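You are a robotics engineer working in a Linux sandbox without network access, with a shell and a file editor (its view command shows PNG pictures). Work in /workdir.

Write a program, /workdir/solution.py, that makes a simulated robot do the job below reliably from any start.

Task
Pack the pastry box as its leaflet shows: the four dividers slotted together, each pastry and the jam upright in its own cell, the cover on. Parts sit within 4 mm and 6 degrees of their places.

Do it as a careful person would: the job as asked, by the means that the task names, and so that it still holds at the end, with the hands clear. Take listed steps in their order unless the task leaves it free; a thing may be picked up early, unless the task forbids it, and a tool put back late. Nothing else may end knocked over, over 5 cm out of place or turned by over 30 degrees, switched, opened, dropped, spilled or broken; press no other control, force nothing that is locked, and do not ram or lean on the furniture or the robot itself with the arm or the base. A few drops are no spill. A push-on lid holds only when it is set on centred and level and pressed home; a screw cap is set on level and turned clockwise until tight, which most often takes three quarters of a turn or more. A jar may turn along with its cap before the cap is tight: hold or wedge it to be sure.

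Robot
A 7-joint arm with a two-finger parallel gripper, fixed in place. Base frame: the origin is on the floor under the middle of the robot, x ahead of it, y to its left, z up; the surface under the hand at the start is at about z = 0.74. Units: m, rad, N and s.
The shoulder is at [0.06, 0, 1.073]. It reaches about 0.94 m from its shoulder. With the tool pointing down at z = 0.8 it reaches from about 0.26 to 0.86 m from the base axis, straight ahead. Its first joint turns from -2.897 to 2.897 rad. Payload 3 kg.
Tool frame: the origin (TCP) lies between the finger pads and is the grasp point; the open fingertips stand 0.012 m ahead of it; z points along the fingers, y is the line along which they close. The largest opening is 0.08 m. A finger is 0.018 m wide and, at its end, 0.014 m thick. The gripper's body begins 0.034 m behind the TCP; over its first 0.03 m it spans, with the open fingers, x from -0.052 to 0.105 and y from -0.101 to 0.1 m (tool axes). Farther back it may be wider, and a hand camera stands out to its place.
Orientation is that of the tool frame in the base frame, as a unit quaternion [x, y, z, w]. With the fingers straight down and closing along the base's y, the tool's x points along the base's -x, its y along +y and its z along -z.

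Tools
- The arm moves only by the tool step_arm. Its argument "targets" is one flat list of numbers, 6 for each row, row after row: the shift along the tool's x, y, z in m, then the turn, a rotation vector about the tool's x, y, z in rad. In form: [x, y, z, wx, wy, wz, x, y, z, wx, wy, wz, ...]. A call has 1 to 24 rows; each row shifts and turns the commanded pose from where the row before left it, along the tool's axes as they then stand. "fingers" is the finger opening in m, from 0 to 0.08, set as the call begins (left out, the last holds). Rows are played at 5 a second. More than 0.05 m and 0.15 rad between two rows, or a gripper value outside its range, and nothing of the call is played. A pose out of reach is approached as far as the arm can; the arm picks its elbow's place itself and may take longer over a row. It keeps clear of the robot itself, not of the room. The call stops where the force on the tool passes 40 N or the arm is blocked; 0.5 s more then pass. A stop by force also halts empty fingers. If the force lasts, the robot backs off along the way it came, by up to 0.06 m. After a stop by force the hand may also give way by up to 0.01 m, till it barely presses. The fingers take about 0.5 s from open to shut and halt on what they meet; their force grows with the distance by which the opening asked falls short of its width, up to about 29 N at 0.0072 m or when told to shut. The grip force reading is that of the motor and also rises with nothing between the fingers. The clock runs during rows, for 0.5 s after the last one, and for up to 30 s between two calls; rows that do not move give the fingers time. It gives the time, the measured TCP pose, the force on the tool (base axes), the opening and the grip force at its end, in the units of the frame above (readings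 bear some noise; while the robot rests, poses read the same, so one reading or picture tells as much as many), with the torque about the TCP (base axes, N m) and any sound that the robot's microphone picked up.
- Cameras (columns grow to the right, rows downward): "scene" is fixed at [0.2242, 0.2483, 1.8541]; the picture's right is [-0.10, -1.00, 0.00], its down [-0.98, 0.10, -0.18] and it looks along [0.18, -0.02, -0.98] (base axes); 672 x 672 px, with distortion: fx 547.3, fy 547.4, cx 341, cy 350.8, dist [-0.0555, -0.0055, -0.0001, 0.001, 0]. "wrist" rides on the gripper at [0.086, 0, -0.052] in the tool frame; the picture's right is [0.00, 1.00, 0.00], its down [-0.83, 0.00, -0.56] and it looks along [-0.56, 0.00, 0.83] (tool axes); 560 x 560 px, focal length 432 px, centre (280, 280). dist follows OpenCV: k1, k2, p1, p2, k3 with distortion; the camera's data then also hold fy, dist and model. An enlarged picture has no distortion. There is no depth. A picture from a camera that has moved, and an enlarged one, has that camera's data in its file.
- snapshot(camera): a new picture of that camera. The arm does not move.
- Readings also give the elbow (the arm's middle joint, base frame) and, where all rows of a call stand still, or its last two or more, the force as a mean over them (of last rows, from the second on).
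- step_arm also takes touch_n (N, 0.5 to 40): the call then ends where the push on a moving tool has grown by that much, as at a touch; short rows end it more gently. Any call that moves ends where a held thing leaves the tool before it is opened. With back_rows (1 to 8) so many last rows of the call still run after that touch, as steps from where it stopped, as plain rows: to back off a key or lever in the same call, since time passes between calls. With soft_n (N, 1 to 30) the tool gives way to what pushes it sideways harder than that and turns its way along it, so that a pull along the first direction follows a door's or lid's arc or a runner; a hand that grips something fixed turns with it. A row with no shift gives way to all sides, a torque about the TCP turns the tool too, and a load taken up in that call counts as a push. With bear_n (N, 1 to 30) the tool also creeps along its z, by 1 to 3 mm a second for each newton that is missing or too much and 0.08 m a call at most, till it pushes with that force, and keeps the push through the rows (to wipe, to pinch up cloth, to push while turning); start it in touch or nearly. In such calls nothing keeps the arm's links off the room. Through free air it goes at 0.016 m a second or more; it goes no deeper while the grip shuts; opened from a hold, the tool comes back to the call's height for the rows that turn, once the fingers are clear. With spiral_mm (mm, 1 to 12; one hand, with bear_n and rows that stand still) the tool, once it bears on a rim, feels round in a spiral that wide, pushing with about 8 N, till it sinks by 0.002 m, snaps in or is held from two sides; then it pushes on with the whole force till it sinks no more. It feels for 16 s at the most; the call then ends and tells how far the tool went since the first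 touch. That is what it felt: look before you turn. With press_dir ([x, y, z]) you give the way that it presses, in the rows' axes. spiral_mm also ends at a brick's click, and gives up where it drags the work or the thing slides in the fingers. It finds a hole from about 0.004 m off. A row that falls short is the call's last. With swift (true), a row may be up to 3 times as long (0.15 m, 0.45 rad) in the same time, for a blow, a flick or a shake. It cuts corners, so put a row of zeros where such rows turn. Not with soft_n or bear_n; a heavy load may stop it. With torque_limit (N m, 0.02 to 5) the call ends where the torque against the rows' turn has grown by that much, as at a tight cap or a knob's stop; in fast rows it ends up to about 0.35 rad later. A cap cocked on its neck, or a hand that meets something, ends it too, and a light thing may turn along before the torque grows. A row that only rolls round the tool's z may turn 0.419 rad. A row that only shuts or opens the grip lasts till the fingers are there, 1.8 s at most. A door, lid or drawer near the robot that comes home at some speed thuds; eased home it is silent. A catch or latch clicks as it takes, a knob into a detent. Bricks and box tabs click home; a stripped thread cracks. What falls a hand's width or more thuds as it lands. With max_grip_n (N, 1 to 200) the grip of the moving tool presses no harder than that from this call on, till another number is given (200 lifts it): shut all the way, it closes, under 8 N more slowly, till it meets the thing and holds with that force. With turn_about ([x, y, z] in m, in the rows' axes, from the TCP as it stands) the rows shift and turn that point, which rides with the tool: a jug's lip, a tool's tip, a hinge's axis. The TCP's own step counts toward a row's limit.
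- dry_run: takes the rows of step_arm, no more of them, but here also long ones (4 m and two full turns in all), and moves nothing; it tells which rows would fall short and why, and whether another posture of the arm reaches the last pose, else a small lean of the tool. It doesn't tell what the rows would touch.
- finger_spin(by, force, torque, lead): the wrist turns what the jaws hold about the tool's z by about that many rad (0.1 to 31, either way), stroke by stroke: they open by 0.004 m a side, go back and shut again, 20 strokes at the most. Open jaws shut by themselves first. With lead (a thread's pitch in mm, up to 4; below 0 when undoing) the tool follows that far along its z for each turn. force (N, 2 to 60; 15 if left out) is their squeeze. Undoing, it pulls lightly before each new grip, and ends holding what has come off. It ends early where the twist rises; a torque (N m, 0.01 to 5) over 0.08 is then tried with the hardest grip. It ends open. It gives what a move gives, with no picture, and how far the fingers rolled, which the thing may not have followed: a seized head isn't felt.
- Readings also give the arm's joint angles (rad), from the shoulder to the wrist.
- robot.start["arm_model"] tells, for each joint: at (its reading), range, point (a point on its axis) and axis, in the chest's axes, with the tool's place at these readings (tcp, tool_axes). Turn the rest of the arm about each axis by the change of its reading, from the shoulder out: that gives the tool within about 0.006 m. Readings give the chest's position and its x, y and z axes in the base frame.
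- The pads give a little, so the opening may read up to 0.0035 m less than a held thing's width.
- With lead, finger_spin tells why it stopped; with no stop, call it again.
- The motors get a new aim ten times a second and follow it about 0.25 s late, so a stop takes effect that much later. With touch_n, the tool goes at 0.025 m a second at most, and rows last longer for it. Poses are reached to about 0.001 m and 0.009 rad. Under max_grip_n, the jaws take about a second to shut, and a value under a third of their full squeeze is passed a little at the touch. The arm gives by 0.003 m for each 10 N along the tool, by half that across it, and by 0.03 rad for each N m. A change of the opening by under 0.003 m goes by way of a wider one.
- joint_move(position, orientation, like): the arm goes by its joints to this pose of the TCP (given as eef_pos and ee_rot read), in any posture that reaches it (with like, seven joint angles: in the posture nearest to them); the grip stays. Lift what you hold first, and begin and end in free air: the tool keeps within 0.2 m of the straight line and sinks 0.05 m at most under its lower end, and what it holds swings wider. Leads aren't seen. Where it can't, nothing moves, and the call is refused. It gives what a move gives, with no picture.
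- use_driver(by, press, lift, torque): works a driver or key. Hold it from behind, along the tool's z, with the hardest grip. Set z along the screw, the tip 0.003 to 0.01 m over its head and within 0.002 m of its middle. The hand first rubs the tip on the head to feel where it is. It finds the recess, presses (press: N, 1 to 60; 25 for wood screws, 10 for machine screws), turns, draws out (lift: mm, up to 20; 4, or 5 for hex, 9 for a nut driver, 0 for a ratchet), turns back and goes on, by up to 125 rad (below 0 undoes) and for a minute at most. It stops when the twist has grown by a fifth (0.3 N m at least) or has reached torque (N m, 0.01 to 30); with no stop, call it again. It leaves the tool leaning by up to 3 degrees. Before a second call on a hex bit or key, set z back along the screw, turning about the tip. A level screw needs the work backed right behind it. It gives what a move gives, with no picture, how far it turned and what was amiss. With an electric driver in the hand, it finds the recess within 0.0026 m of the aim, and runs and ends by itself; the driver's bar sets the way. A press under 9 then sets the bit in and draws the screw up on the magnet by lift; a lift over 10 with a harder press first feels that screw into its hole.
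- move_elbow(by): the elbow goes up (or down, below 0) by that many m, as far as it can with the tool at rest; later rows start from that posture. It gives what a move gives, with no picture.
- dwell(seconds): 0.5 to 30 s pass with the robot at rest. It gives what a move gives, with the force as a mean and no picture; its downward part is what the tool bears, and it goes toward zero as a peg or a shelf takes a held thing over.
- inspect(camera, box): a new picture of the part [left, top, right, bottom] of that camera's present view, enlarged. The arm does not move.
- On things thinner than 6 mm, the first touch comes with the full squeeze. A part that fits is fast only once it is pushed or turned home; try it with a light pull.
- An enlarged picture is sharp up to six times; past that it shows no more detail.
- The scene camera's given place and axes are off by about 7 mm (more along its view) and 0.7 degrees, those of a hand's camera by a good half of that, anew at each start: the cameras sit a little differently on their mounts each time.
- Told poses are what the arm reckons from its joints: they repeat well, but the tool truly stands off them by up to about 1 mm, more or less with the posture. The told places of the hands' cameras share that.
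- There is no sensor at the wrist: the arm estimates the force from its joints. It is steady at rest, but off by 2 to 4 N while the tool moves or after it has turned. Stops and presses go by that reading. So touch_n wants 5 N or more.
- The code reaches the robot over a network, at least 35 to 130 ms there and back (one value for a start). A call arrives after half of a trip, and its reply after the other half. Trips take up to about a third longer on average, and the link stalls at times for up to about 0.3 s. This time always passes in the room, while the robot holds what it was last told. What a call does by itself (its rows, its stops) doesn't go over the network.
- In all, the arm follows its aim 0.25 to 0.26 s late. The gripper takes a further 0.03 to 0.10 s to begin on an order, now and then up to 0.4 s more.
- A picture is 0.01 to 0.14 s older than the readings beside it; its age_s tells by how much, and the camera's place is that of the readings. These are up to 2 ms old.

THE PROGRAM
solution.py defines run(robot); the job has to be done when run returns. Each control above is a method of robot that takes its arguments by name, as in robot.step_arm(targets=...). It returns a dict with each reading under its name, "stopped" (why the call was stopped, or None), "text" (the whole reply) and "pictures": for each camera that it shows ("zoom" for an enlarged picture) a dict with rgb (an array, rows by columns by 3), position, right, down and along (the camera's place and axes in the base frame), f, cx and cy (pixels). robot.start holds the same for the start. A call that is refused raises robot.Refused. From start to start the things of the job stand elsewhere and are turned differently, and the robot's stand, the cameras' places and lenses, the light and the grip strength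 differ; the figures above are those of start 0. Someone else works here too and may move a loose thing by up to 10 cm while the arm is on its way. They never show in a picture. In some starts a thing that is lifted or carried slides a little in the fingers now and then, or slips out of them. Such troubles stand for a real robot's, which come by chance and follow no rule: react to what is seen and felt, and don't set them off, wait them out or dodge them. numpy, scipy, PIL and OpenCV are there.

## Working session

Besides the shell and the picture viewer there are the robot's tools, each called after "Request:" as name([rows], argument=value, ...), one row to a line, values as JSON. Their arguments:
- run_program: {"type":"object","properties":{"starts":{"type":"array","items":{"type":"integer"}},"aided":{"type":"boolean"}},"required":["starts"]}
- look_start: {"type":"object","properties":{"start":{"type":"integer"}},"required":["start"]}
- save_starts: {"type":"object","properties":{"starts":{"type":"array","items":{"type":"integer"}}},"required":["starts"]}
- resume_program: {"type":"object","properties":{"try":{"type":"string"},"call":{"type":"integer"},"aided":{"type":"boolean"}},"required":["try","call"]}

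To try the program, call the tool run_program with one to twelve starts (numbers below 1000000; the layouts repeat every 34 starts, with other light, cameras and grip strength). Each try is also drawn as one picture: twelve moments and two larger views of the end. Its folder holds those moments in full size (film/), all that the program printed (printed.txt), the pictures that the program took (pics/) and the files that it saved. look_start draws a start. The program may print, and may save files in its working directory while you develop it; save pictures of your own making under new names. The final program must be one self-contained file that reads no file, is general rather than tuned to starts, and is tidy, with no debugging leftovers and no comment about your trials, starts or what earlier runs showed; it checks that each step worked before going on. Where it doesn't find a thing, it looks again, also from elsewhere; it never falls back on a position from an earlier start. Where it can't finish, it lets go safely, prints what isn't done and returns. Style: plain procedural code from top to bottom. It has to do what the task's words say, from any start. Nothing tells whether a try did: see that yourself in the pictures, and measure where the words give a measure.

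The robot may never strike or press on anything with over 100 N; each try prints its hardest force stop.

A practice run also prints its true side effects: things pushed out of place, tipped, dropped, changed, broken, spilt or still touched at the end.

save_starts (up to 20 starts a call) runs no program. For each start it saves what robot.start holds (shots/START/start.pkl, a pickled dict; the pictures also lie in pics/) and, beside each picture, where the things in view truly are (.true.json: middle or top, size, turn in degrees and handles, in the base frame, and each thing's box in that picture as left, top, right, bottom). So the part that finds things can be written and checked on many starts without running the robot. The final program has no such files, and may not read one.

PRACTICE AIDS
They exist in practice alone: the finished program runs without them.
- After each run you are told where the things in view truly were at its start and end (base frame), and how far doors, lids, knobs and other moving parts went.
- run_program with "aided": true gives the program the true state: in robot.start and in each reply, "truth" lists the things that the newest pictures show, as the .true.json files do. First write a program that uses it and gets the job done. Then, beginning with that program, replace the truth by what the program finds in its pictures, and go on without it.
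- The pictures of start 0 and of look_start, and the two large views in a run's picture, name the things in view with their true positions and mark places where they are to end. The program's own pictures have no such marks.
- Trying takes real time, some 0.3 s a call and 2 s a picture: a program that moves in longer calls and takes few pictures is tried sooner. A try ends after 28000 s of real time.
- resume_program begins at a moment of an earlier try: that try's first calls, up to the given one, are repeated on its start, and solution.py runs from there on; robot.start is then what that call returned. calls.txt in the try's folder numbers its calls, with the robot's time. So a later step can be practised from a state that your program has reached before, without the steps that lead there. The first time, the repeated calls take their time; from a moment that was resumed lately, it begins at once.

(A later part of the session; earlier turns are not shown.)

```bash
cd /workdir && cat src/p4_search.py
```

```text
# ---------------------------------------------------------------- searching pictures for things

GRID = 2.5 * MM
WAIST = 16 * MM * Z


def open_pixels(job, view, hiders):
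    """The part of a picture that neither the fingers nor these things cover."""
    mask = np.ones(view.maps.shape[:2], np.uint8)
    solids = [(view.tool, grown(finger_blocks(view.gap), job.doubt))]
    for frame, blocks in solids + [(thing.pose, MODELS[thing.kind].blocks) for thing in hiders]:
        for points in corners(frame, blocks).reshape(-1, 8, 3):
            if apply(inverse(eye(job, view)), points)[:, 2].min() > 5 * MM:
                cv2.fillConvexPoly(mask, cv2.convexHull(project(job, view, points).astype(np.int32)), 0)
    return cv2.erode(mask, np.ones((7, 7)), borderValue=0)


def skin(job, thing, view):
    """Points on the surface of a pastry, one for every few pixels in which this view shows it."""
    camera = inverse(thing.pose) @ eye(job, view)
    pixels = 4 * np.argwhere((open_pixels(job, view, []) > open_pixels(job, view, [thing]))[::4, ::4])[:, ::-1]
    rays = np.c_[(pixels - view.centre) / view.f, np.ones(len(pixels))] @ camera[:3, :3].T
    depth = np.full(len(rays), np.inf)
    for points, _ in MODELS[thing.kind].lumps:
        faces = ConvexHull(points).equations
        slant = rays @ faces[:, :3].T
        meets = (0.8 * MM - faces @ camera[:, 3]) / slant
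        enter, leave = np.where(slant < 0, meets, -np.inf).max(1), np.where(slant > 0, meets, np.inf).min(1)
        depth = np.minimum(depth, np.where(enter < leave, enter, np.inf))
    return apply(thing.pose, camera[:3, 3] + (rays * depth[:, None])[np.isfinite(depth)])


def fine_lines(view):
    """The pattern of fine lines that a view shows, whatever the light."""
    maps = cv2.GaussianBlur(view.maps, (0, 0), 1.2)
    steep = np.minimum(np.hypot(cv2.Sobel(maps, cv2.CV_32F, 0, 1), cv2.Sobel(maps, cv2.CV_32F, 1, 0)).sum(2), 0.6)
    return cv2.GaussianBlur(steep, (0, 0), 1.5) - cv2.GaussianBlur(steep, (0, 0), 6)


def slide_between(job, first, second):
    """How the held pastry has shifted and turned in the plane of the pads from one view to another."""
    def pattern(lines, slide):
        pixels = project(job, first, apply(first.tool @ slide, local)[None]).astype(np.float32)
        found = cv2.remap(lines, pixels, None, cv2.INTER_LINEAR)[0]
        return unit(found - found.mean())

    points = skin(job, new_thing(job.held.kind, first.tool @ job.hold), first)
    local = apply(inverse(first.tool), points)
    local = local[in_sight(job, first, points, job.held) & in_sight(job, second, apply(second.tool, local), job.held)]
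    if len(local) < 150:
        return np.eye(4)
    before, lines, best = pattern(fine_lines(first), np.eye(4)), fine_lines(second), np.zeros(3)
    for size, ticks in ((1.3, (4, 4, 9)), (0.5, (2, 2, 2)), (0.2, (2, 2, 2))):
        steps = best + size * np.array(list(itertools.product(*(range(-k, k + 1) for k in ticks))))
        slides = [pose((x * MM, 0, (z + 10) * MM), turn(0.05 * a * Y)) @ pose(-10 * MM * Z) for x, z, a in steps]
        alike = np.array([pattern(lines, slide) @ before for slide in slides])
        index = np.argmax(alike - 0.004 * np.linalg.norm(steps, axis=1))
        best = steps[index]
    return slides[index] if alike[index] > pattern(lines, np.eye(4)) @ before + 0.12 else np.eye(4)


def new_chart(job, views, middle, reach, hiders=()):
    """A square of the counter, to be drawn from above at any height out of these views."""
    count = int(2 * reach / GRID)
    return SimpleNamespace(views=views, masks=[open_pixels(job, view, hiders) for view in views],
                           origin=np.array(middle[:2]) - count / 2 * GRID, count=count, layers={}, answers={})


def layer(job, chart, height):
    """Colours and their slopes on a level plane, each spot from the view that sees it most steeply."""
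    if height not in chart.layers:
        steps = np.arange(chart.count) * GRID
        spots = np.dstack([*np.meshgrid(chart.origin[0] + steps, chart.origin[1] + steps),
                           np.full((chart.count,) * 2, job.table + height * MM)]).astype(np.float32)
        drawn, best = np.zeros((chart.count, chart.count, 9), np.float32), np.full(spots.shape[:2], np.inf)
        for view, mask in zip(chart.views, chart.masks):
            camera = eye(job, view)[:3, 3]
            pixels = np.clip(project(job, view, spots), -9, 2000).astype(np.float32)
            smooth = cv2.GaussianBlur(view.maps, (0, 0), 0.3 * GRID * view.f / (camera[2] - job.table))
            colours = cv2.remap(smooth, pixels, None, cv2.INTER_LINEAR)
            colours -= np.float32([view.usual[0], job.neutral, 0])
            far = np.hypot(spots[..., 0] - camera[0], spots[..., 1] - camera[1]) + 0.3 * camera[2]
            use = (cv2.remap(mask, pixels, None, cv2.INTER_NEAREST) > 0) & (far < best)
            slopes = [cv2.Sobel(colours, cv2.CV_32F, *way, scale=0.25) for way in ((1, 0), (0, 1))]
            np.copyto(drawn, np.dstack([colours, *slopes]), where=use[..., None])
            best[use] = far[use]
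        chart.layers[height] = np.ascontiguousarray(drawn.transpose(2, 0, 1)), np.isfinite(best)
    return chart.layers[height]


def has_colour(colour, light, redness):
    """From 0 to 1, given brightness and redness over what is usual in the picture."""
    return np.clip((-redness / 0.3 - 0.5, (redness - 0.08) / 0.15, light / 0.3 - 0.3)[colour], 0, 1)


def answer(job, chart, height, style, heading):
    """How well each spot shows an edge of this contrast and heading, or with no heading this colour."""
    key = height, style, heading
    if key not in chart.answers:
        drawn, known = layer(job, chart, height)
        if heading is None:
            worth = has_colour(style, drawn[0], drawn[1])
        else:
            c, s = np.float32(level(heading * np.pi / 12)[:2])
            across, along = c * drawn[3:6] + s * drawn[6:], c * drawn[6:] - s * drawn[3:6]
            weights = CONTRASTS[style]
            strength = (np.tensordot(weights[:3], across, 1) + np.tensordot(weights[3:], np.abs(across), 1)
                        - 1.5 * np.tensordot(np.abs(weights[:3]) + weights[3:], np.abs(along), 1))
            worth = cv2.blur(cv2.dilate(np.clip(strength / 0.2, 0, 1), np.ones((3, 3))), (2, 2))
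        chart.answers[key] = np.pad(np.uint8(100 * np.where(known, worth, 0.25)), 100, constant_values=25)
    return chart.answers[key]


def marks_of(job, kind, rest):
    """What a thing lying so shows from above: rows of (x, y, height, style, heading, weight)."""
    above = SimpleNamespace(tool=pose(Z, turn(np.pi * X)) @ inverse(job.mount), f=1000, centre=np.zeros(2))
    rows = visible_edges(job, new_thing(kind, rest), above)
    rows = rows[np.abs(rows[:, 5]) < 0.6]
    rows = rows[np.linspace(0, len(rows) - 1, min(len(rows), 90)).astype(int)]
    normal = np.cross(rows[:, 3:6], Z)
    normal *= np.where(np.sum(normal * rows[:, 6:9], axis=1, keepdims=True) < 0, -1, 1)
    patches = MODELS[kind].patches
    return np.vstack([np.c_[rows[:, :3], rows[:, 9], bearing(normal.T), np.full(len(rows), 1 / len(rows))],
                      np.c_[apply(rest, patches[:, :3]), patches[:, 3], np.full(len(patches), np.nan), patches[:, 4]]])


def sweep(job, chart, kind, rest, most):
    """The likeliest poses of such a thing on the chart, best first."""
    shape, marks = MODELS[kind], marks_of(job, kind, rest)
    period = shape.period if abs(rest[2, 2]) > 0.99 else 2 * np.pi
    coarse = 6 if shape.size < 0.15 else 12
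    heights = [int(h) for h in np.rint(marks[:, 2] / MM / coarse) * coarse]
    best, facing = np.full((chart.count,) * 2, -np.inf, np.float32), np.zeros((chart.count,) * 2)
    for angle in np.linspace(0, period, max(1, int(period * shape.size / (5 * MM))), endpoint=False):
        cells = np.clip(np.rint(marks[:, :2] @ turn(angle * Z)[:2, :2].T / GRID), -100, 100).astype(int) + 100
        score = np.zeros_like(best)
        for weight in np.unique(marks[:, 5]):
            total = np.zeros(best.shape, np.uint16)
            for i in np.nonzero(marks[:, 5] == weight)[0]:
                heading = None if np.isnan(marks[i, 4]) else round((marks[i, 4] + angle) * 12 / np.pi) % 24
                x, y = cells[i]
                total += answer(job, chart, heights[i], int(marks[i, 3]), heading)[y:y + chart.count, x:x + chart.count]
            score += total * np.float32(weight / 100)
        facing[score > best] = angle
        best = np.maximum(best, score)
    found = []
    ys, xs = np.nonzero(best == ndimage.maximum_filter(best, 9))
    for i in np.argsort(-best[ys, xs]):
        place = np.r_[chart.origin + GRID * np.array([xs[i], ys[i]]), job.table]
        thing = new_thing(kind, pose(place, turn(facing[ys[i], xs[i]] * Z)) @ rest)
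        thing.score = best[ys[i], xs[i]] / np.maximum(marks[:, 5], 0).sum()
        if all(spread(thing.pose, other.pose) > 12 * MM for other in found):
            found.append(thing)
        if len(found) == most:
            break
    return found


def missing(job, kind):
    return COUNTS[kind] - sum(thing.kind == kind for thing in job.things)


def known(job, kind):
    return next((thing for thing in job.things if thing.kind == kind), None)


def ground(job, place):
    """The height of what a thing at this place stands on."""
    for kind, half, height in (("box", (93, 78), 3), ("pan", (115, 128), 1.3), ("rack", (68, 62), 2)):
        holder = known(job, kind)
        if holder and np.all(np.abs(apply(inverse(holder.pose), place)[:2]) < np.array(half) * MM):
            return job.table + height * MM
    return job.table


def settle(job, thing):
    """Sets a part's height by what it stands on."""
    if thing.kind in DIVIDERS + PASTRIES:
        rest = max(MODELS[thing.kind].rests, key=lambda rest: rest[2, :3] @ thing.pose[2, :3])
        thing.pose = shifted(thing.pose, (ground(job, thing.pose[:3, 3]) + rest[2, 3] - thing.pose[2, 3]) * Z)
    return thing


def judge(job, thing, views, reach, ways=SLIDING):
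    """Fits a pastry, and lowers its match as far as its top looks unlike its kind."""
    fit(job, thing, views, reach, ways, apply(thing.pose, WAIST))
    thing.match *= likeness(job, thing, views)
    return thing


def fit_large(job, thing, views):
    """Until the camera is calibrated the views disagree, and the best of them judges the match."""
    fit(job, fit(job, thing, views, 20 * MM), views, 6 * MM)
    if job.doubt > MM and thing.seen:
        twins = [fit(job, new_thing(thing.kind, thing.pose), [view], 10 * MM) for view in views]
        thing.match = max(twin.match * min(1, twin.seen / (0.8 * thing.seen)) for twin in twins)
    return thing


def upright_at(job, views, place, kind):
    """Upright pastries of this kind, facing every way, fitted to what lies at this place."""
    guesses = [settle(job, new_thing(kind, pose(place, turn(angle * Z))))
               for angle in np.arange(0, max(MODELS[kind].period, 0.1), np.pi / 4)]
    return [judge(job, guess, views, 9 * MM) for guess in guesses if likeness(job, guess, views) > 0.45]


def tumbled_at(job, views, place, kind):
    """Pastries of this kind, tipped every way, fitted to what lies at this place."""
    guesses = [fit(job, new_thing(kind, pose(place + 0.02 * Z, axes) @ pose(-WAIST)), views, 14 * MM, FREE[:3])
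               for axes in Rotation.create_group("I").as_matrix()]
    guesses = [judge(job, judge(job, guess, views, 10 * MM, FREE), views, 6 * MM, FREE)
               for guess in sorted(guesses, key=lambda guess: -guess.match)[:8]]
    floats = [apply(guess.pose, WAIST)[2] - WAIST[2] - ground(job, place) for guess in guesses]
    return [guess for guess, high in zip(guesses, floats) if (6 if is_upright(guess) else -6) * MM < high < 35 * MM]


def admit(job, guesses, least):
    """Adds the best of these guesses to the known things, as far as such things are missing."""
    for guess in sorted(guesses, key=lambda guess: -credit(job, guess)):
        mates = [other for other in job.things if guess.kind in DIVIDERS and other.kind in DIVIDERS]
        overlap = -room_of(job, guess.pose, MODELS[guess.kind].blocks, mates)
        if (credit(job, guess) > least and missing(job, guess.kind)
                and guess.seen > (0.25 if guess.kind in LARGE else 0.45)
                and overlap < (2.5 if guess.kind in DIVIDERS else 6 if is_upright(guess) else 9) * MM
                and not any(alongside(guess, other) for other in mates)):
            job.things.append(guess)


def credit(job, guess):
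    """A guess's match, lowered where it lies far from the other things of the job."""
    holder = (guess.kind in PASTRIES and known(job, "pan")) or known(job, "box")
    return guess.match - (2 * max(0, spread(holder.pose, guess.pose) - 0.46) if holder else 0)


def alongside(a, b):
    """Whether two dividers would be much the same piece."""
    local = inverse(a.pose) @ b.pose
    return abs(local[0, 0]) > 0.9 and abs(local[0, 3]) < 0.12 and np.hypot(*local[1:3, 3]) < 9 * MM


def pastry_spots(job, chart):
    """Places on the chart where something like a pastry lies and none is known, the likeliest first."""
    spots = [spot for kind in ("brioche", "jam", "chocolate roll") for spot in sweep(job, chart, kind, np.eye(4), 14)]
    taken, found = [thing.pose @ pose(WAIST) for thing in job.things if thing.kind in PASTRIES], []
    for spot in sorted(spots, key=lambda spot: -spot.score):
        if all(spread(spot.pose, place) > 12 * MM for place in taken):
            taken.append(spot.pose)
            found.append(spot)
    return found


def find_dividers(job, chart, kinds):
    guesses = []
    for lying, least in enumerate((0.78, 0.68)):
        guesses += [fit(job, settle(job, guess), chart.views, 9 * MM) for kind in kinds if missing(job, kind)
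                    for guess in sweep(job, chart, kind, MODELS[kind].rests[lying], 12)]
        admit(job, guesses, least)


def find_pastries(job, chart, kinds):
    guesses = [guess for spot in pastry_spots(job, chart) if spot.score > 0.6
               for kind in kinds for guess in upright_at(job, chart.views, spot.pose[:3, 3], kind)]
    admit(job, guesses, 0.75)
    fallen = [kind for kind in kinds if missing(job, kind) and any(thing.kind == kind for thing in job.lost)]
    for spot, kind in itertools.product(pastry_spots(job, chart)[:4] if fallen else (), fallen):
        guesses += tumbled_at(job, chart.views, spot.pose[:3, 3], kind)
    admit(job, guesses, 0.62)


def discover(job, views, middle, reach, kinds):
    """Searches the views for the missing things of these kinds, from the large to the small."""
    chart = new_chart(job, views, middle, reach)
    for kind in (kind for kind in LARGE if kind in kinds and missing(job, kind)):
        guesses = sweep(job, chart, kind, MODELS[kind].rests[0], 4)
        admit(job, [fit_large(job, guess, views) for guess in guesses if guess.score > 0.5], 0.6)
        if kind == "cover" and known(job, kind):
            read_heading(job, known(job, kind), views)
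    chart = new_chart(job, views, middle, reach, [t for t in job.things if t.kind in ("leaflet", "cover")])
    for find, family in ((find_dividers, DIVIDERS), (find_pastries, PASTRIES)):
        if wanted := [kind for kind in family if kind in kinds and missing(job, kind)]:
            find(job, chart, wanted)
```

```bash
cd /workdir && cat src/p5_room.py src/p6_plans.py
```

```text
# ---------------------------------------------------------------- room for the hand, and reach

SHOULDER = np.array([0.06, 0, 1.073])
HAND = np.array([(0, 0, -67, 33, 106, 35), (-26, 0, -68, 31, 34, 38),
                 (66, 0, -68, 43, 36, 38), (0, 0, -180, 62, 62, 80)]) * MM
SPINS = (-1.97, 3.54)


def downward(heading):
    """The tool's axes with the fingers down and the camera looking toward this heading."""
    return np.c_[-level(heading), level(heading + np.pi / 2), -Z]


def separation(a, blocks_a, b, blocks_b):
    """A lower bound on the distance between two sets of blocks; below zero they overlap."""
    own, other = a[:3, :3].T, b[:3, :3].T
    axes = unit(np.vstack([own, other, np.cross(own[:, None], other).reshape(9, 3) + 1e-9])).T
    between = (apply(a, blocks_a[:, :3]) @ axes)[:, None] - apply(b, blocks_b[:, :3]) @ axes
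    extent = (blocks_a[:, 3:] @ np.abs(own @ axes))[:, None] + blocks_b[:, 3:] @ np.abs(other @ axes)
    return (np.abs(between) - extent).max(2).min()


def room_of(job, frame, blocks, without=()):
    """How far these blocks stay from the known things."""
    room = 0.1
    for thing in job.things:
        shape = MODELS[thing.kind]
        if spread(frame, thing.pose) < 1.5 * shape.size + 0.25 and thing not in without:
            room = min(room, separation(frame, blocks, thing.pose, shape.blocks))
    return room


def wrist_of(tool):
    """Where the forearm ends, from the shoulder, and the direction to there from the tool's axis."""
    ahead = tool[:3, 2]
    joint = tool[:3, 3] - 0.207 * ahead - SHOULDER
    inward = -unit(joint * (1, 1, 0))
    inward = unit(inward - (inward @ ahead) * ahead)
    return joint + 0.088 * inward, inward


def room_for_hand(job, tool, gap, without=()):
    wrist = np.r_[apply(inverse(tool), SHOULDER + wrist_of(tool)[0]), 0.045, 0.045, 0.045]
    blocks = np.vstack([HAND, finger_blocks(gap), wrist])
    return min(corners(tool, blocks)[:, 2].min() - job.table, room_of(job, tool, blocks, without))


def posture(tool):
    """A tool pose as bearing, radius and height about the shoulder, spin of the wrist, and lean."""
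    arm = tool[:3, 3] - SHOULDER
    lean = swing(-Z, tool[:3, 2])
    heading = bearing(-(lean.T @ tool[:3, 0]))
    spin = wrap(heading - bearing(arm) - np.mean(SPINS)) + np.mean(SPINS)
    return np.r_[bearing(arm), np.hypot(*arm[:2]), tool[2, 3], spin, turn(-bearing(arm) * Z) @ turn_of(lean)]


def tool_at(stance):
    side, radius, height, spin = stance[:4]
    return pose(SHOULDER * (1, 1, 0) + radius * level(side) + height * Z,
                turn(turn(side * Z) @ stance[4:]) @ downward(side + spin))


def strain(tool):
    """Zero well within the arm's reach, one at its limit, more beyond it."""
    ahead, (wrist, inward) = tool[:3, 2], wrist_of(tool)
    span = np.linalg.norm(wrist)
    elbow = np.arccos(np.clip((0.393 ** 2 + span ** 2 - 0.327 ** 2) / (2 * 0.393 * span), -1, 1))
    forearm = turn(elbow * unit(np.cross(Z, wrist))) @ unit(wrist)
    bend = np.arctan2(-forearm @ inward, forearm @ ahead)
    spin = np.arctan2(np.cross(tool[:3, 0], inward) @ ahead, tool[:3, 0] @ inward)
    spin = abs(wrap(spin - np.mean(SPINS))) - np.ptp(SPINS) / 2
    return max(0, 1 + (span - 0.712) / 0.03, 1 + (0.27 - span) / 0.03, 1 + spin / 0.2, 1 - bend / 0.3)
# ---------------------------------------------------------------- choosing grips

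# For each kind: directions across which it can be held (degrees), its width there, the height
# that the fingertips come down to, and how much worse that hold is than the best. From ROUGH on,
# the thing may shift as the fingers close, so that such a hold serves only to set it aside.
ALL_ROUND = range(0, 180, 15)
ROUGH = 2
HOLDS = {"long divider": [([90], 3, -5, 0), ([90], 3, -1, 0.6)],
         "short divider": [([90], 3, -5, 0), ([90], 3, -1, 0.6)],
         "cover": [([90], 5, 55, 0), ([90], 5, 62, 0.5)],
         "croissant": [([90], 37, 14, 0), ([90], 37, 16, 0.6), ([90], 37, 9, 0),
                       ([70, 110], 39, 14.5, 2), ([60, 120], 41, 14, 2.2),
                       ([60, 120, 45, 135], 44, 7, 2.4), ([30, 150], 50, 5, 3), ([15, 165, 0], 55, 4.5, 3.4)],
         "chocolate roll": [([90], 38, 11, 0), ([90], 38, 6, 0), ([0], 47, 13, 0.8), ([0], 47, 17, 1.5),
                            ([0], 47, 22.6, 1.9), ([70, 110], 46, 10, 2), ([25, 45, 135, 155], 51, 15, 2.2)],
         "swirl": [(ALL_ROUND, 41, 18, 0), (ALL_ROUND, 41, 22, 0.8), (ALL_ROUND, 41, 13, 0), (ALL_ROUND, 41, 6, 0.2)],
         "brioche": [(ALL_ROUND, 18, 27.3, 0), (ALL_ROUND, 41, 10, 0.3), (ALL_ROUND, 41, 5, 0.3)],
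         "jam": [(ALL_ROUND, 40, 22, 0), (ALL_ROUND, 40, 32, 0.5), (ALL_ROUND, 40, 12, 0.3)]}

# Where a pastry that has fallen over can be held: directions, its width there, the height above its foot.
GIRTHS = {"croissant": [([90, 65, 115], 38, 12)],
          "chocolate roll": [([0], 47, 13), ([90], 38, 12), ([45, 135], 51, 13)],
          "swirl": [(ALL_ROUND, 41, 15)],
          "brioche": [(ALL_ROUND, 41, 13), (ALL_ROUND, 18, 31)],
          "jam": [(ALL_ROUND, 40, 20)]}
PITCHES = (0, 12, -12, 24, -24, 34, -32, 42, 48)
TILTS = np.radians([0, 15, 30, 60, 90, 110])


@functools.cache
def upright_grips(kind):
    """The tool's pose in the thing's frame as the fingers close, and once it is held, since a
    divider then lies flat to the pads."""
    grips, slides = [], [0]
    if kind in DIVIDERS:
        slides = [0, 10, -10] + [s * u for u in range(22, int(MODELS[kind].size / MM) - 8, 10) for s in (-1, 1)]
    rolls = [0, 7, -7, 14, -14, 21, -21, 27, -27] if MODELS[kind].period and kind != "cover" else [0]
    for directions, width, tips, worse in HOLDS[kind]:
        for across, flip, slide, pitch, roll in itertools.product(directions, (-90, 90), slides, PITCHES, rolls):
            tools = [pose(np.array([slide, 0, tips + 5]) * MM, downward(np.radians(across + flip))
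                          @ turn(np.radians(lean) * X) @ turn(np.radians(pitch) * Y)) @ pose(-7 * MM * Z)
                     for lean in (roll, 0)]
            grips.append(SimpleNamespace(
                pose=tools[0], held=tools[kind in DIVIDERS], width=width * MM,
                true=kind in DIVIDERS or (roll == 0 and worse < ROUGH),
                cost=worse + abs(slide) / 70 + abs(pitch) / (40 if pitch > 0 else 25) + abs(roll) / 12))
    return grips


def flat_grips(thing):
    """Pinches of a flat divider by its edges, with the fingertips just above what it lies on."""
    grips = []
    for slide, flip, roll in itertools.product(range(-42, 43, 14), (0, np.pi), (0, 3, -3)):
        tools = [inverse(thing.pose) @ pose(apply(thing.pose, slide * MM * X) + (0.5 + 0.4 * abs(lean)) * MM * Z,
                                            downward(bearing(thing.pose[:3, 0]) + flip) @ turn(np.radians(lean) * X))
                 @ pose(-12 * MM * Z) for lean in (roll, 0)]
        grips.append(SimpleNamespace(pose=tools[0], held=tools[1], width=20 * MM, true=False,
                                     cost=abs(slide) / 70 + abs(roll) / 3))
    return grips


def tumbled_grips(thing):
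    """Grips round the girth of a pastry that has fallen over; the best come at it from its own top."""
    grips = []
    for directions, width, height in GIRTHS[thing.kind]:
        for across, flip, pitch, depth, aside in itertools.product(directions, (-1, 1), PITCHES, (8, 2, -3), (0, 7, -7)):
            line = flip * thing.pose[:3, :3] @ level(np.radians(across))
            axes = swing(level(bearing(line)), line) @ downward(bearing(line) - np.pi / 2) @ turn(np.radians(pitch) * Y)
            tool = pose(height * MM * Z, thing.pose[:3, :3].T @ axes) @ pose(np.array([aside, 0, depth - 12]) * MM)
            if abs(line[2]) < 0.5:
                grips.append(SimpleNamespace(
                    pose=tool, held=tool, width=width * MM, true=False,
                    cost=2 * np.arccos(np.clip(-tool[2, 2], -1, 1)) + 3 * abs(line[2]) + abs(pitch) / 60
                    + (8 - depth) ** 2 / 60 + abs(aside) / 14))
    return grips


def grips_of(thing):
    """The ways to hold a thing as it lies, best first."""
    if is_flat(thing):
        grips = flat_grips(thing)
    elif thing.kind in PASTRIES and not is_upright(thing):
        grips = tumbled_grips(thing)
    else:
        grips = upright_grips(thing.kind)
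    return sorted(grips, key=lambda grip: grip.cost)


def tightness(room):
    """What it costs to work with so little room."""
    return np.inf if room < 0.7 * MM else max(0, 1 - room / (5 * MM)) ** 2 * 2


def is_spoilt(thing, grip):
    """Whether a grip much like this has failed on the thing where it lies now."""
    return any(far < 5 * MM and angle < 0.3 for far, angle in (apart(thing.pose @ grip.pose, tool) for tool in thing.spoilt))


def taking(job, thing, grip, without=()):
    """How to come at the thing for this grip, or None."""
    tool = thing.pose @ grip.pose
    cost = strain(tool)
    if cost > 1:
        return None
    without, best = (thing, *without), None
    for play, narrow in ((16 * MM, 0), (11 * MM, 0.3), (7 * MM, 0.8)):
        gap = grip.width + play * (0.7 if thing.kind in DIVIDERS else 1)
        room = room_for_hand(job, tool, gap, without)
        if room < 0.7 * MM:
            continue
        above, back = (min(room_for_hand(job, shifted(tool, d * way), gap, without)
                           for d in (0.012, 0.025, 0.045, 0.07)) for way in (Z, -tool[:3, 2]))
        total = cost + narrow + tightness(min(room, above))
        if best is None or total < best.cost:
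            best = SimpleNamespace(gap=gap, way=-tool[:3, 2] if back > min(room, above) - MM else Z, cost=total)
        if room > 5 * MM:
            break
    return best if best and best.cost < np.inf else None


def like_poses(kind, goal, grip):
    """The poses at the goal that look alike."""
    if kind == "cover" or goal[2, 2] < 0.99:
        turns = [0]
    elif MODELS[kind].period:
        turns = np.arange(0, 6.28, MODELS[kind].period)
    else:
        turns = np.arange(4) * np.pi / 2 - bearing(grip.held[:3, 1])
    return [goal @ pose(axes=turn(angle * Z)) for angle in turns]


def laying(job, thing, grip, goal, without=()):
    """Where the tool lets go of the thing so that it ends at the goal, or None."""
    gap, without, best = grip.width + 8 * MM, (thing, *without), None
    for end in like_poses(thing.kind, goal, grip):
        tool = end @ grip.held
        cost = strain(tool)
        if cost > 1:
            continue
        cost += 0.3 * apart(tool, job.tool)[1] if job.held else 0
        drop, most = 0, 14 * MM if thing.kind in PASTRIES else 0
        least = 1.9 * MM if most else 0.9 * MM
        while drop <= most and (room := room_for_hand(job, shifted(tool, drop * Z), gap, without)) < least:
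            drop += 1.1 * least - room
        if drop > most:
            continue
        above = min(room_for_hand(job, shifted(tool, (drop + d) * Z), gap, without) for d in (0.008, 0.025, 0.05))
        cost += drop / (10 * MM) + tightness(above if most else min(above, room))
        if cost < (best.cost if best else np.inf):
            best = SimpleNamespace(end=end, tool=shifted(tool, drop * Z), gap=gap, drop=drop, cost=cost)
    return best


def best_plan(job, things, goal, limit=np.inf):
    """The best way to bring one of the things to the goal in a single move, or None."""
    best = None
    for thing in things:
        for grip in grips_of(thing):
            if grip.cost > limit:
                break
            take = grip.true and not is_spoilt(thing, grip) and taking(job, thing, grip)
            lay = take and grip.cost + take.cost < limit and laying(job, thing, grip, goal)
            if lay and grip.cost + take.cost + lay.cost < limit:
                limit = grip.cost + take.cost + lay.cost
                best = SimpleNamespace(thing=thing, grip=grip, take=take, spot=None, cost=limit)
    return best


def takings(job, thing, without=()):
    """The few best ways to take a thing, whatever comes after."""
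    plans = []
    for grip in grips_of(thing):
        take = None if is_spoilt(thing, grip) else taking(job, thing, grip, without)
        if take:
            plans.append(SimpleNamespace(thing=thing, grip=grip, take=take, cost=grip.cost + take.cost))
        if len(plans) > 30:
            break
    return sorted(plans, key=lambda plan: plan.cost)[:4]


def free_spots(job, thing):
    """Places on the counter, among the known things and well within reach, with the most room first."""
    hull = cv2.convexHull(np.float32([other.pose[:2, 3] for other in job.things]))
    pad, spots = np.array([(0, 0, 20, 22, 22, 20)]) * MM, []
    for side, radius in itertools.product(job.side + np.arange(-1.2, 1.2, 0.05), np.arange(0.38, 0.75, 0.03)):
        spot = SHOULDER * (1, 1, 0) + radius * level(side)
        if cv2.pointPolygonTest(hull, tuple(spot[:2]), True) > -0.01:
            spot = pose(spot + ground(job, spot) * Z)
            room = room_of(job, spot, pad, [thing])
            if room > 8 * MM and spot[2, 3] < job.table + 1.5 * MM:
                spots.append((0.1 * spread(spot, thing.pose) - min(room, MODELS[thing.kind].size + 0.015), spot))
    return [spot for _, spot in sorted(spots, key=lambda spot: spot[0])[:12]]


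def tipped(kind, grip, tilt):
    """A thing's pose on level ground, tipped by so much toward where this grip would have the tool upright."""
    hinge = grip.held[:3, 1]
    axes = turn(tilt * hinge * (-1 if np.cross(grip.held[:3, 2], -Z) @ hinge < 0 else 1))
    if not tilt:
        return MODELS[kind].rests[0]
    points = np.vstack([points for points, _ in MODELS[kind].lumps])
    return pose(np.r_[-(axes @ WAIST)[:2], -(points @ axes[2]).min()], axes)


def parking(job, thing, grip, goal, tilt=0):
    """A free place where the thing can be laid from this grip, and from where it can go to the goal."""
    start, spoilt, rest, found = thing.pose, thing.spoilt, tipped(thing.kind, grip, tilt), None
    for spot, angle in itertools.product(free_spots(job, thing), np.arange(0, 6.28, np.pi / 6)):
        end = spot @ pose(axes=turn((bearing(start[:3, 0]) + angle) * Z)) @ rest
        thing.pose, thing.spoilt = end, []
        lay = room_of(job, end, MODELS[thing.kind].blocks, [thing]) > 8 * MM and laying(job, thing, grip, end)
        if lay and lay.cost < 2 + tilt and (goal is None or tilt or best_plan(job, [thing], goal, limit=2.5)):
            found = end
            break
    thing.pose, thing.spoilt = start, spoilt
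    return found


def leaning_spot(job, thing, grip):
    """Where a flat divider is let go so that it leans on the ends of the rack's rails, top edge up."""
    rack, up = known(job, "rack"), np.sign(thing.pose[2, 1]) * Z
    for side in (-1, 1) if rack else ():
        end = rack.pose @ pose(np.array([0, side * 64.3, 10.5]) * MM, np.c_[np.cross(up, -side * Y), up, -side * Y])
        tool = pose(end[:3, 3] + 8 * MM * Z, (end @ grip.held)[:3, :3])
        if (room_of(job, shifted(end, -9 * MM * Z), MODELS[thing.kind].blocks, [thing, rack]) > 4 * MM
                and room_for_hand(job, tool, 36 * MM, [thing]) > 0 and laying(job, thing, grip, end)):
            return end
    return None


def setting_aside(job, thing, goal):
    """A plan that sets the thing down elsewhere, as upright as can be, or None."""
    plans = takings(job, thing)
    for tilt, plan in itertools.product([0] if is_upright(thing) or is_flat(thing) else TILTS, plans):
        if is_flat(thing):
            plan.spot = leaning_spot(job, thing, plan.grip)
        else:
            plan.spot = parking(job, thing, plan.grip, goal, tilt)
        if plan.spot is not None:
            return plan
    return None


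def side_step(job, things, goal, movable):
    """A plan that sets one of the things down where it can be gripped better, or clears a neighbour away."""
    for thing in things:
        if plan := setting_aside(job, thing, goal):
            return plan
    for thing in things:
        for other in sorted(movable, key=lambda other: spread(other.pose, thing.pose)):
            if other is not thing and spread(other.pose, thing.pose) < 0.12 and takings(job, thing, [other]):
                if plan := setting_aside(job, other, None):
                    return plan
    return None
```

```bash
cd /workdir && cat src/p7_motion.py src/p8_scene.py
```

```text
# ---------------------------------------------------------------- moving and looking

WIDE = 0.08
CARRY = 0.055


def measured(job):
    return pose(job.reading["eef_pos"], Rotation.from_quat(job.reading["ee_rot"]).as_matrix())


def move(job, path, rest=3, **options):
    """Leads the tool straight from pose to pose; tells whether it got to the last without a stop."""
    rows, at = [], job.tool
    for goal in path:
        far, angle = apart(at, goal)
        for left in range(int(max(far / 0.04, angle / 0.13)) + 1, 0, -1):
            before, at = at, between(at, goal, 1 / left)
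            step = inverse(before) @ at
            rows.append(np.r_[step[:3, 3], turn_of(step[:3, :3])])
    rows += [np.zeros(6)] * rest
    for first in range(0, len(rows), 24):
        job.reading = job.robot.step_arm(targets=np.ravel(rows[first:first + 24]).tolist(), **options)
        if job.reading["stopped"]:
            break
    far, angle = apart(at, measured(job))
    arrived = not job.reading["stopped"] and far < 3 * MM and angle < 0.03
    job.tool = between(at, measured(job), 0.5 if arrived else 1)
    if job.held:
        job.held.pose = measured(job) @ job.hold
        if job.reading["stopped"] and job.reading["finger_force"] < 2:
            job.reading = job.robot.step_arm(targets=[0.0] * 36)
        if job.reading["finger_gap"] < 0.45 * job.gap:
            lose(job, job.held)
            job.held = None
    return arrived


def line_up(job, tool):
    """Comes to rest at a pose close by, more exactly than a single move does."""
    for _ in range(4):
        move(job, [tool])
        if spread(measured(job), tool) < 0.3 * MM:
            break


def set_fingers(job, gap, force=200):
    """Opens or shuts the fingers and waits until they have come to rest."""
    job.gap = min(gap, WIDE)
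    move(job, [], 3, fingers=float(job.gap), max_grip_n=force)
    for _ in range(4):
        before = job.reading["finger_gap"]
        if abs(before - job.gap) < MM or job.held:
            break
        move(job, [], 1)
        if abs(job.reading["finger_gap"] - before) < 0.4 * MM:
            break
    job.gap = job.reading["finger_gap"]


def room_on_way(job, tool):
    """How far the hand and its load stay from the known things and from any low unknown one."""
    room, lowest = room_for_hand(job, tool, job.gap, [job.held]), corners(tool, finger_blocks(job.gap))[:, 2].min()
    if job.held:
        load = tool @ job.hold, MODELS[job.held.kind].blocks
        room, lowest = min(room, room_of(job, *load, [job.held])), min(lowest, corners(*load)[:, 2].min())
    return min(room, lowest - job.table - 0.04) if strain(tool) < 1.4 else -1


def route(job, goal):
    """The way to a pose: round about the shoulder, and higher or farther in where that is needed."""
    start, end = posture(job.tool), posture(goal)
    enough = min(0.02, room_on_way(job, job.tool), room_on_way(job, goal)) - 3 * MM
    best, most = None, -np.inf
    for rise, radius in ((0, 1), (0, 0.6), (0, 0.5), (0.02, 1), (0.04, 0.7), (0.04, 0.55), (0.04, 0.45),
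                         (0.09, 0.6), (0.15, 0.45), (0.3, 0.45)):
        stances = [start, start.copy(), end.copy(), end]
        for via in stances[1:3]:
            via[4:] *= 1 if via[1] < radius else 0.5
            via[1:3] = min(via[1], radius), max(start[2], end[2]) + rise
        path = []
        for a, b in zip(stances, stances[1:]):
            count = int(np.linalg.norm((b - a) * (a[1], 1, 1, 0.3, 0.3, 0.3, 0.3)) / 0.033 + 0.97)
            path += [tool_at(a + (b - a) * (i + 1) / count) for i in range(count)]
        path = path[:-1] + [goal]
        room = min(room_on_way(job, tool) for tool in path)
        if room > most:
            best, most = path, room
        if room >= enough:
            break
    return best


def mend_posture(job):
    """Brings the elbow back above the arm where it has wandered to the side."""
    if abs(job.reading["joint angles"][2]) > 0.45:
        side, _, _, spin = posture(job.tool)[:4]
        try:
            if room_on_way(job, job.tool) > 0.07:
                job.robot.joint_move(position=job.reading["eef_pos"], orientation=job.reading["ee_rot"],
                                     like=[float(side), 0, 0, 2.2, 0, 0.8, float(-spin)])
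            else:
                job.robot.move_elbow(by=0.3)
        except job.robot.Refused:
            pass
        move(job, [])


def travel(job, goal):
    """Goes to a pose through free air; tells whether it got there, with its load if it had one."""
    load = job.held
    for _ in range(2):
        arrived = move(job, route(job, goal))
        if job.held is not load:
            return False
        if not arrived and apart(job.tool, goal)[0] > 3 * MM:
            side, radius, height, spin = posture(job.tool)[:4]
            move(job, route(job, tool_at(np.r_[side, np.clip(radius, 0.45, 0.6), max(height, job.table + 0.2), spin, 0, 0, 0])))
        mend_posture(job)
        if apart(job.tool, goal)[0] < 3 * MM and apart(job.tool, goal)[1] < 0.05:
            return job.held is load
    return False


def look(job):
    picture = job.robot.snapshot(camera="wrist")["pictures"]["wrist"]
    return new_view(picture, job.reading["eef_pos"], job.reading["finger_gap"])


def viewpoint(target, spin, pitch, distance):
    """The tool pose from which the camera has this point in the middle of its picture."""
    axes = downward(bearing(target - SHOULDER) + spin) @ turn(pitch * Y)
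    return pose(target - axes @ (distance * MOUNT[:3, 2] + MOUNT[:3, 3]), axes)


def can_look(job, tool, target):
    camera = (tool @ MOUNT)[:3, 3]
    return (strain(tool) < 0.8 and room_on_way(job, tool) > 0.025
            and not any(behind(thing.pose, MODELS[thing.kind].blocks, target[None], camera)[0]
                        for thing in job.things if thing.kind == "leaflet"))


def overlook(job, place, distance=0.3, count=1, spin=None):
    """Views of a place on the counter from above, each from another side."""
    target, views = np.r_[place[:2], job.table + 0.02], []
    for _ in range(count):
        wish = posture(job.tool)[3] if spin is None or views else spin
        options = []
        for turned, pitch, extra in itertools.product(np.arange(-1.6, 3.3, 0.4), (0.6, 0.35, 0.1), (0, 0.08)):
            tool = viewpoint(target, turned, pitch, distance + extra)
            again = max([0] + [np.pi - apart(tool, view.tool)[1] for view in views])
            options.append((0.4 * abs(turned - wish) + 2 * abs(pitch - 0.4) + 10 * extra + 1.2 * again, tool))
        tool = next((tool for _, tool in sorted(options, key=lambda option: option[0])
                     if can_look(job, tool, target)), None)
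        if tool is not None and travel(job, tool):
            views.append(look(job))
    return views
# ---------------------------------------------------------------- keeping track of the things

def survey_counter(job, width=1.0):
    """Views of the counter from high above; each survey looks from other places than the last."""
    shift, radius, distance = ((0, 0.62, 0.52), (0.25, 0.55, 0.45), (0.1, 0.7, 0.45))[job.surveys % 3]
    job.surveys += 1
    sides = job.side + np.arange(-width - shift, width + 0.3, 0.5)
    set_fingers(job, WIDE)
    views = []
    for side in sides[::-1] if posture(job.tool)[0] > job.side else sides:
        spot = SHOULDER * (1, 1, 0) + radius * level(side) + job.table * Z
        if abs(side) < 2.3 and travel(job, viewpoint(spot, 3.1, 0.65, distance)):
            views.append(look(job))
    return views


def look_round_box(job, box):
    """Views of the box from all sides and at several slants."""
    views, target = [], box.pose[:3, 3] + 0.01 * Z
    for spin, pitch, distance in ((3, 0, 0.3), (3, 0.45, 0.26), (2.2, 0.1, 0.21), (1.5, 0.3, 0.32),
                                  (0.3, -0.1, 0.3), (0, 0.5, 0.26), (-0.6, 0.1, 0.21), (-1.3, 0, 0.3)):
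        tool = viewpoint(target, spin, pitch, distance)
        if can_look(job, tool, target) and travel(job, tool):
            views.append(look(job))
    return views


def get_bearings(job):
    """Finds the box, calibrates the camera on it, and then finds all the other things."""
    move(job, [shifted(job.tool, (job.table + 0.4 - job.tool[2, 3]) * Z)])
    for width in (1.0, 1.0, 1.5, 2.0):
        views = survey_counter(job, width)
        middle = SHOULDER + 0.5 / width * level(job.side)
        job.things, job.neutral = [], np.median([view.usual[1] for view in views])
        discover(job, views, middle, 0.7 * width ** 0.5, ("leaflet", "box", "cover"))
        box = known(job, "box")
        if box is None or (missing(job, "leaflet") and width < 2):
            continue
        close = look_round_box(job, box)
        job.things = [box]
        if calibrate(job, box, close + views) >= 5:
            job.doubt = MM
            read_heading(job, box, close)
            discover(job, views, middle, 0.7 * width ** 0.5, LARGE)
            discover(job, views + close, middle, 0.7 * width ** 0.5, PASTRIES)
            return
        job.mount, job.table = MOUNT, TABLE
    job.things = []
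    raise RuntimeError("the box was not found")


def contents(job):
    """The things that are in or on the box."""
    box = known(job, "box")
    return [thing for thing in job.things if box and thing is not box and thing is not job.held
            and np.all(np.abs(apply(inverse(box.pose), thing.pose[:3, 3])[:2]) < INSIDE)]


def lose(job, thing):
    """Notes that a thing is no longer where it was; the box takes along what it holds."""
    if thing.kind == "box":
        job.riders = contents(job)
        job.things = [other for other in job.things if other not in job.riders]
    job.things.remove(thing)
    job.lost.append(thing)


def refit(job, thing, views, reach=4 * MM):
    """Fits a known thing anew. True if it is seen there, False if it is gone, None if that can't be told."""
    before, riders = thing.pose, contents(job) if thing.kind == "box" else []
    fit(job, thing, views, reach)
    if thing.match < 0.5 or thing.seen < (0.55 if thing.kind in PASTRIES else 0.08):
        thing.pose = before
        return False if thing.seen > 0.5 and thing.match < 0.4 else None
    for rider in riders:
        rider.pose = thing.pose @ inverse(before) @ rider.pose
    return True


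def refresh(job, views, around, reach=0.2):
    """Fits the loose things near a place anew, and loses those that are gone."""
    loose = [thing for thing in job.things
             if thing is not job.held and thing.kind != "leaflet" and thing not in contents(job)]
    for thing in sorted(loose, key=lambda thing: -MODELS[thing.kind].size):
        if spread(thing.pose, around) < reach + MODELS[thing.kind].size and refit(job, thing, views) is False:
            lose(job, thing)


def check_contents(job, views):
    """Fits the pastries in the box anew, and loses those that are not where they were laid."""
    for thing in contents(job):
        if thing.kind in PASTRIES and refit(job, thing, views, 6 * MM) is False:
            lose(job, thing)


def check_dividers(job, views):
    """Loses the dividers in the box that no longer stand where they were set."""
    for thing in contents(job):
        if thing.kind in DIVIDERS and is_upright(thing):
            start = thing.pose
            fit(job, thing, views, 2 * MM).pose = start
            if thing.seen > 0.5 and thing.match < 0.58:
                lose(job, thing)


def take_stock(job, views, middle, reach, kinds):
    """Adds what the views show of the missing things, the box first."""
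    if missing(job, "box"):
        discover(job, views, middle, reach, ["box"])
        box, old = known(job, "box"), next(thing for thing in job.lost if thing.kind == "box")
        if box is None:
            return
        if box.pose[:3, 0] @ old.pose[:3, 0] < 0:
            box.pose = turned_round(box.pose)
        for rider in job.riders:
            rider.pose = box.pose @ inverse(old.pose) @ rider.pose
        job.things += job.riders
    discover(job, views, middle, reach, list(kinds) + [thing.kind for thing in job.lost])
    job.lost = [thing for thing in job.lost if missing(job, thing.kind)]


def search_at(job, place, kinds):
    """Looks for the missing things of these kinds around a place."""
    views, rack = overlook(job, place, 0.34, 2), known(job, "rack")
    refresh(job, views, pose(place))
    check_contents(job, views)
    if set(kinds) & set(DIVIDERS) and rack and spread(rack.pose, pose(place)) < 0.08:
        job.things.remove(rack)
        discover(job, views, place, 0.2, ["rack"])
        job.things += [rack] * missing(job, "rack")
    take_stock(job, views, place, 0.25, kinds)


def find_missing(job, kind):
    """Looks where things were last seen, then at the rack or in the box, then all over the counter."""
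    def wanted():
        return [other for other in ("box", kind) if missing(job, other)] + [thing.kind for thing in job.lost]

    if not job.held:
        set_fingers(job, WIDE)
    for thing in list(job.lost):
        if missing(job, thing.kind):
            search_at(job, thing.pose[:3, 3], [thing.kind])
    if kind in DIVIDERS and missing(job, kind) and known(job, "rack"):
        search_at(job, known(job, "rack").pose[:3, 3], DIVIDERS)
    if wanted() and not job.held:
        if job.lost and known(job, "box"):
            search_at(job, known(job, "box").pose[:3, 3], wanted())
        if wanted():
            take_stock(job, survey_counter(job), SHOULDER + 0.5 * level(job.side), 0.7, wanted() + list(PASTRIES))
    job.things += [thing for thing in job.lost if thing.kind in ("pan", "rack")]
    job.lost = [thing for thing in job.lost if missing(job, thing.kind)]
```

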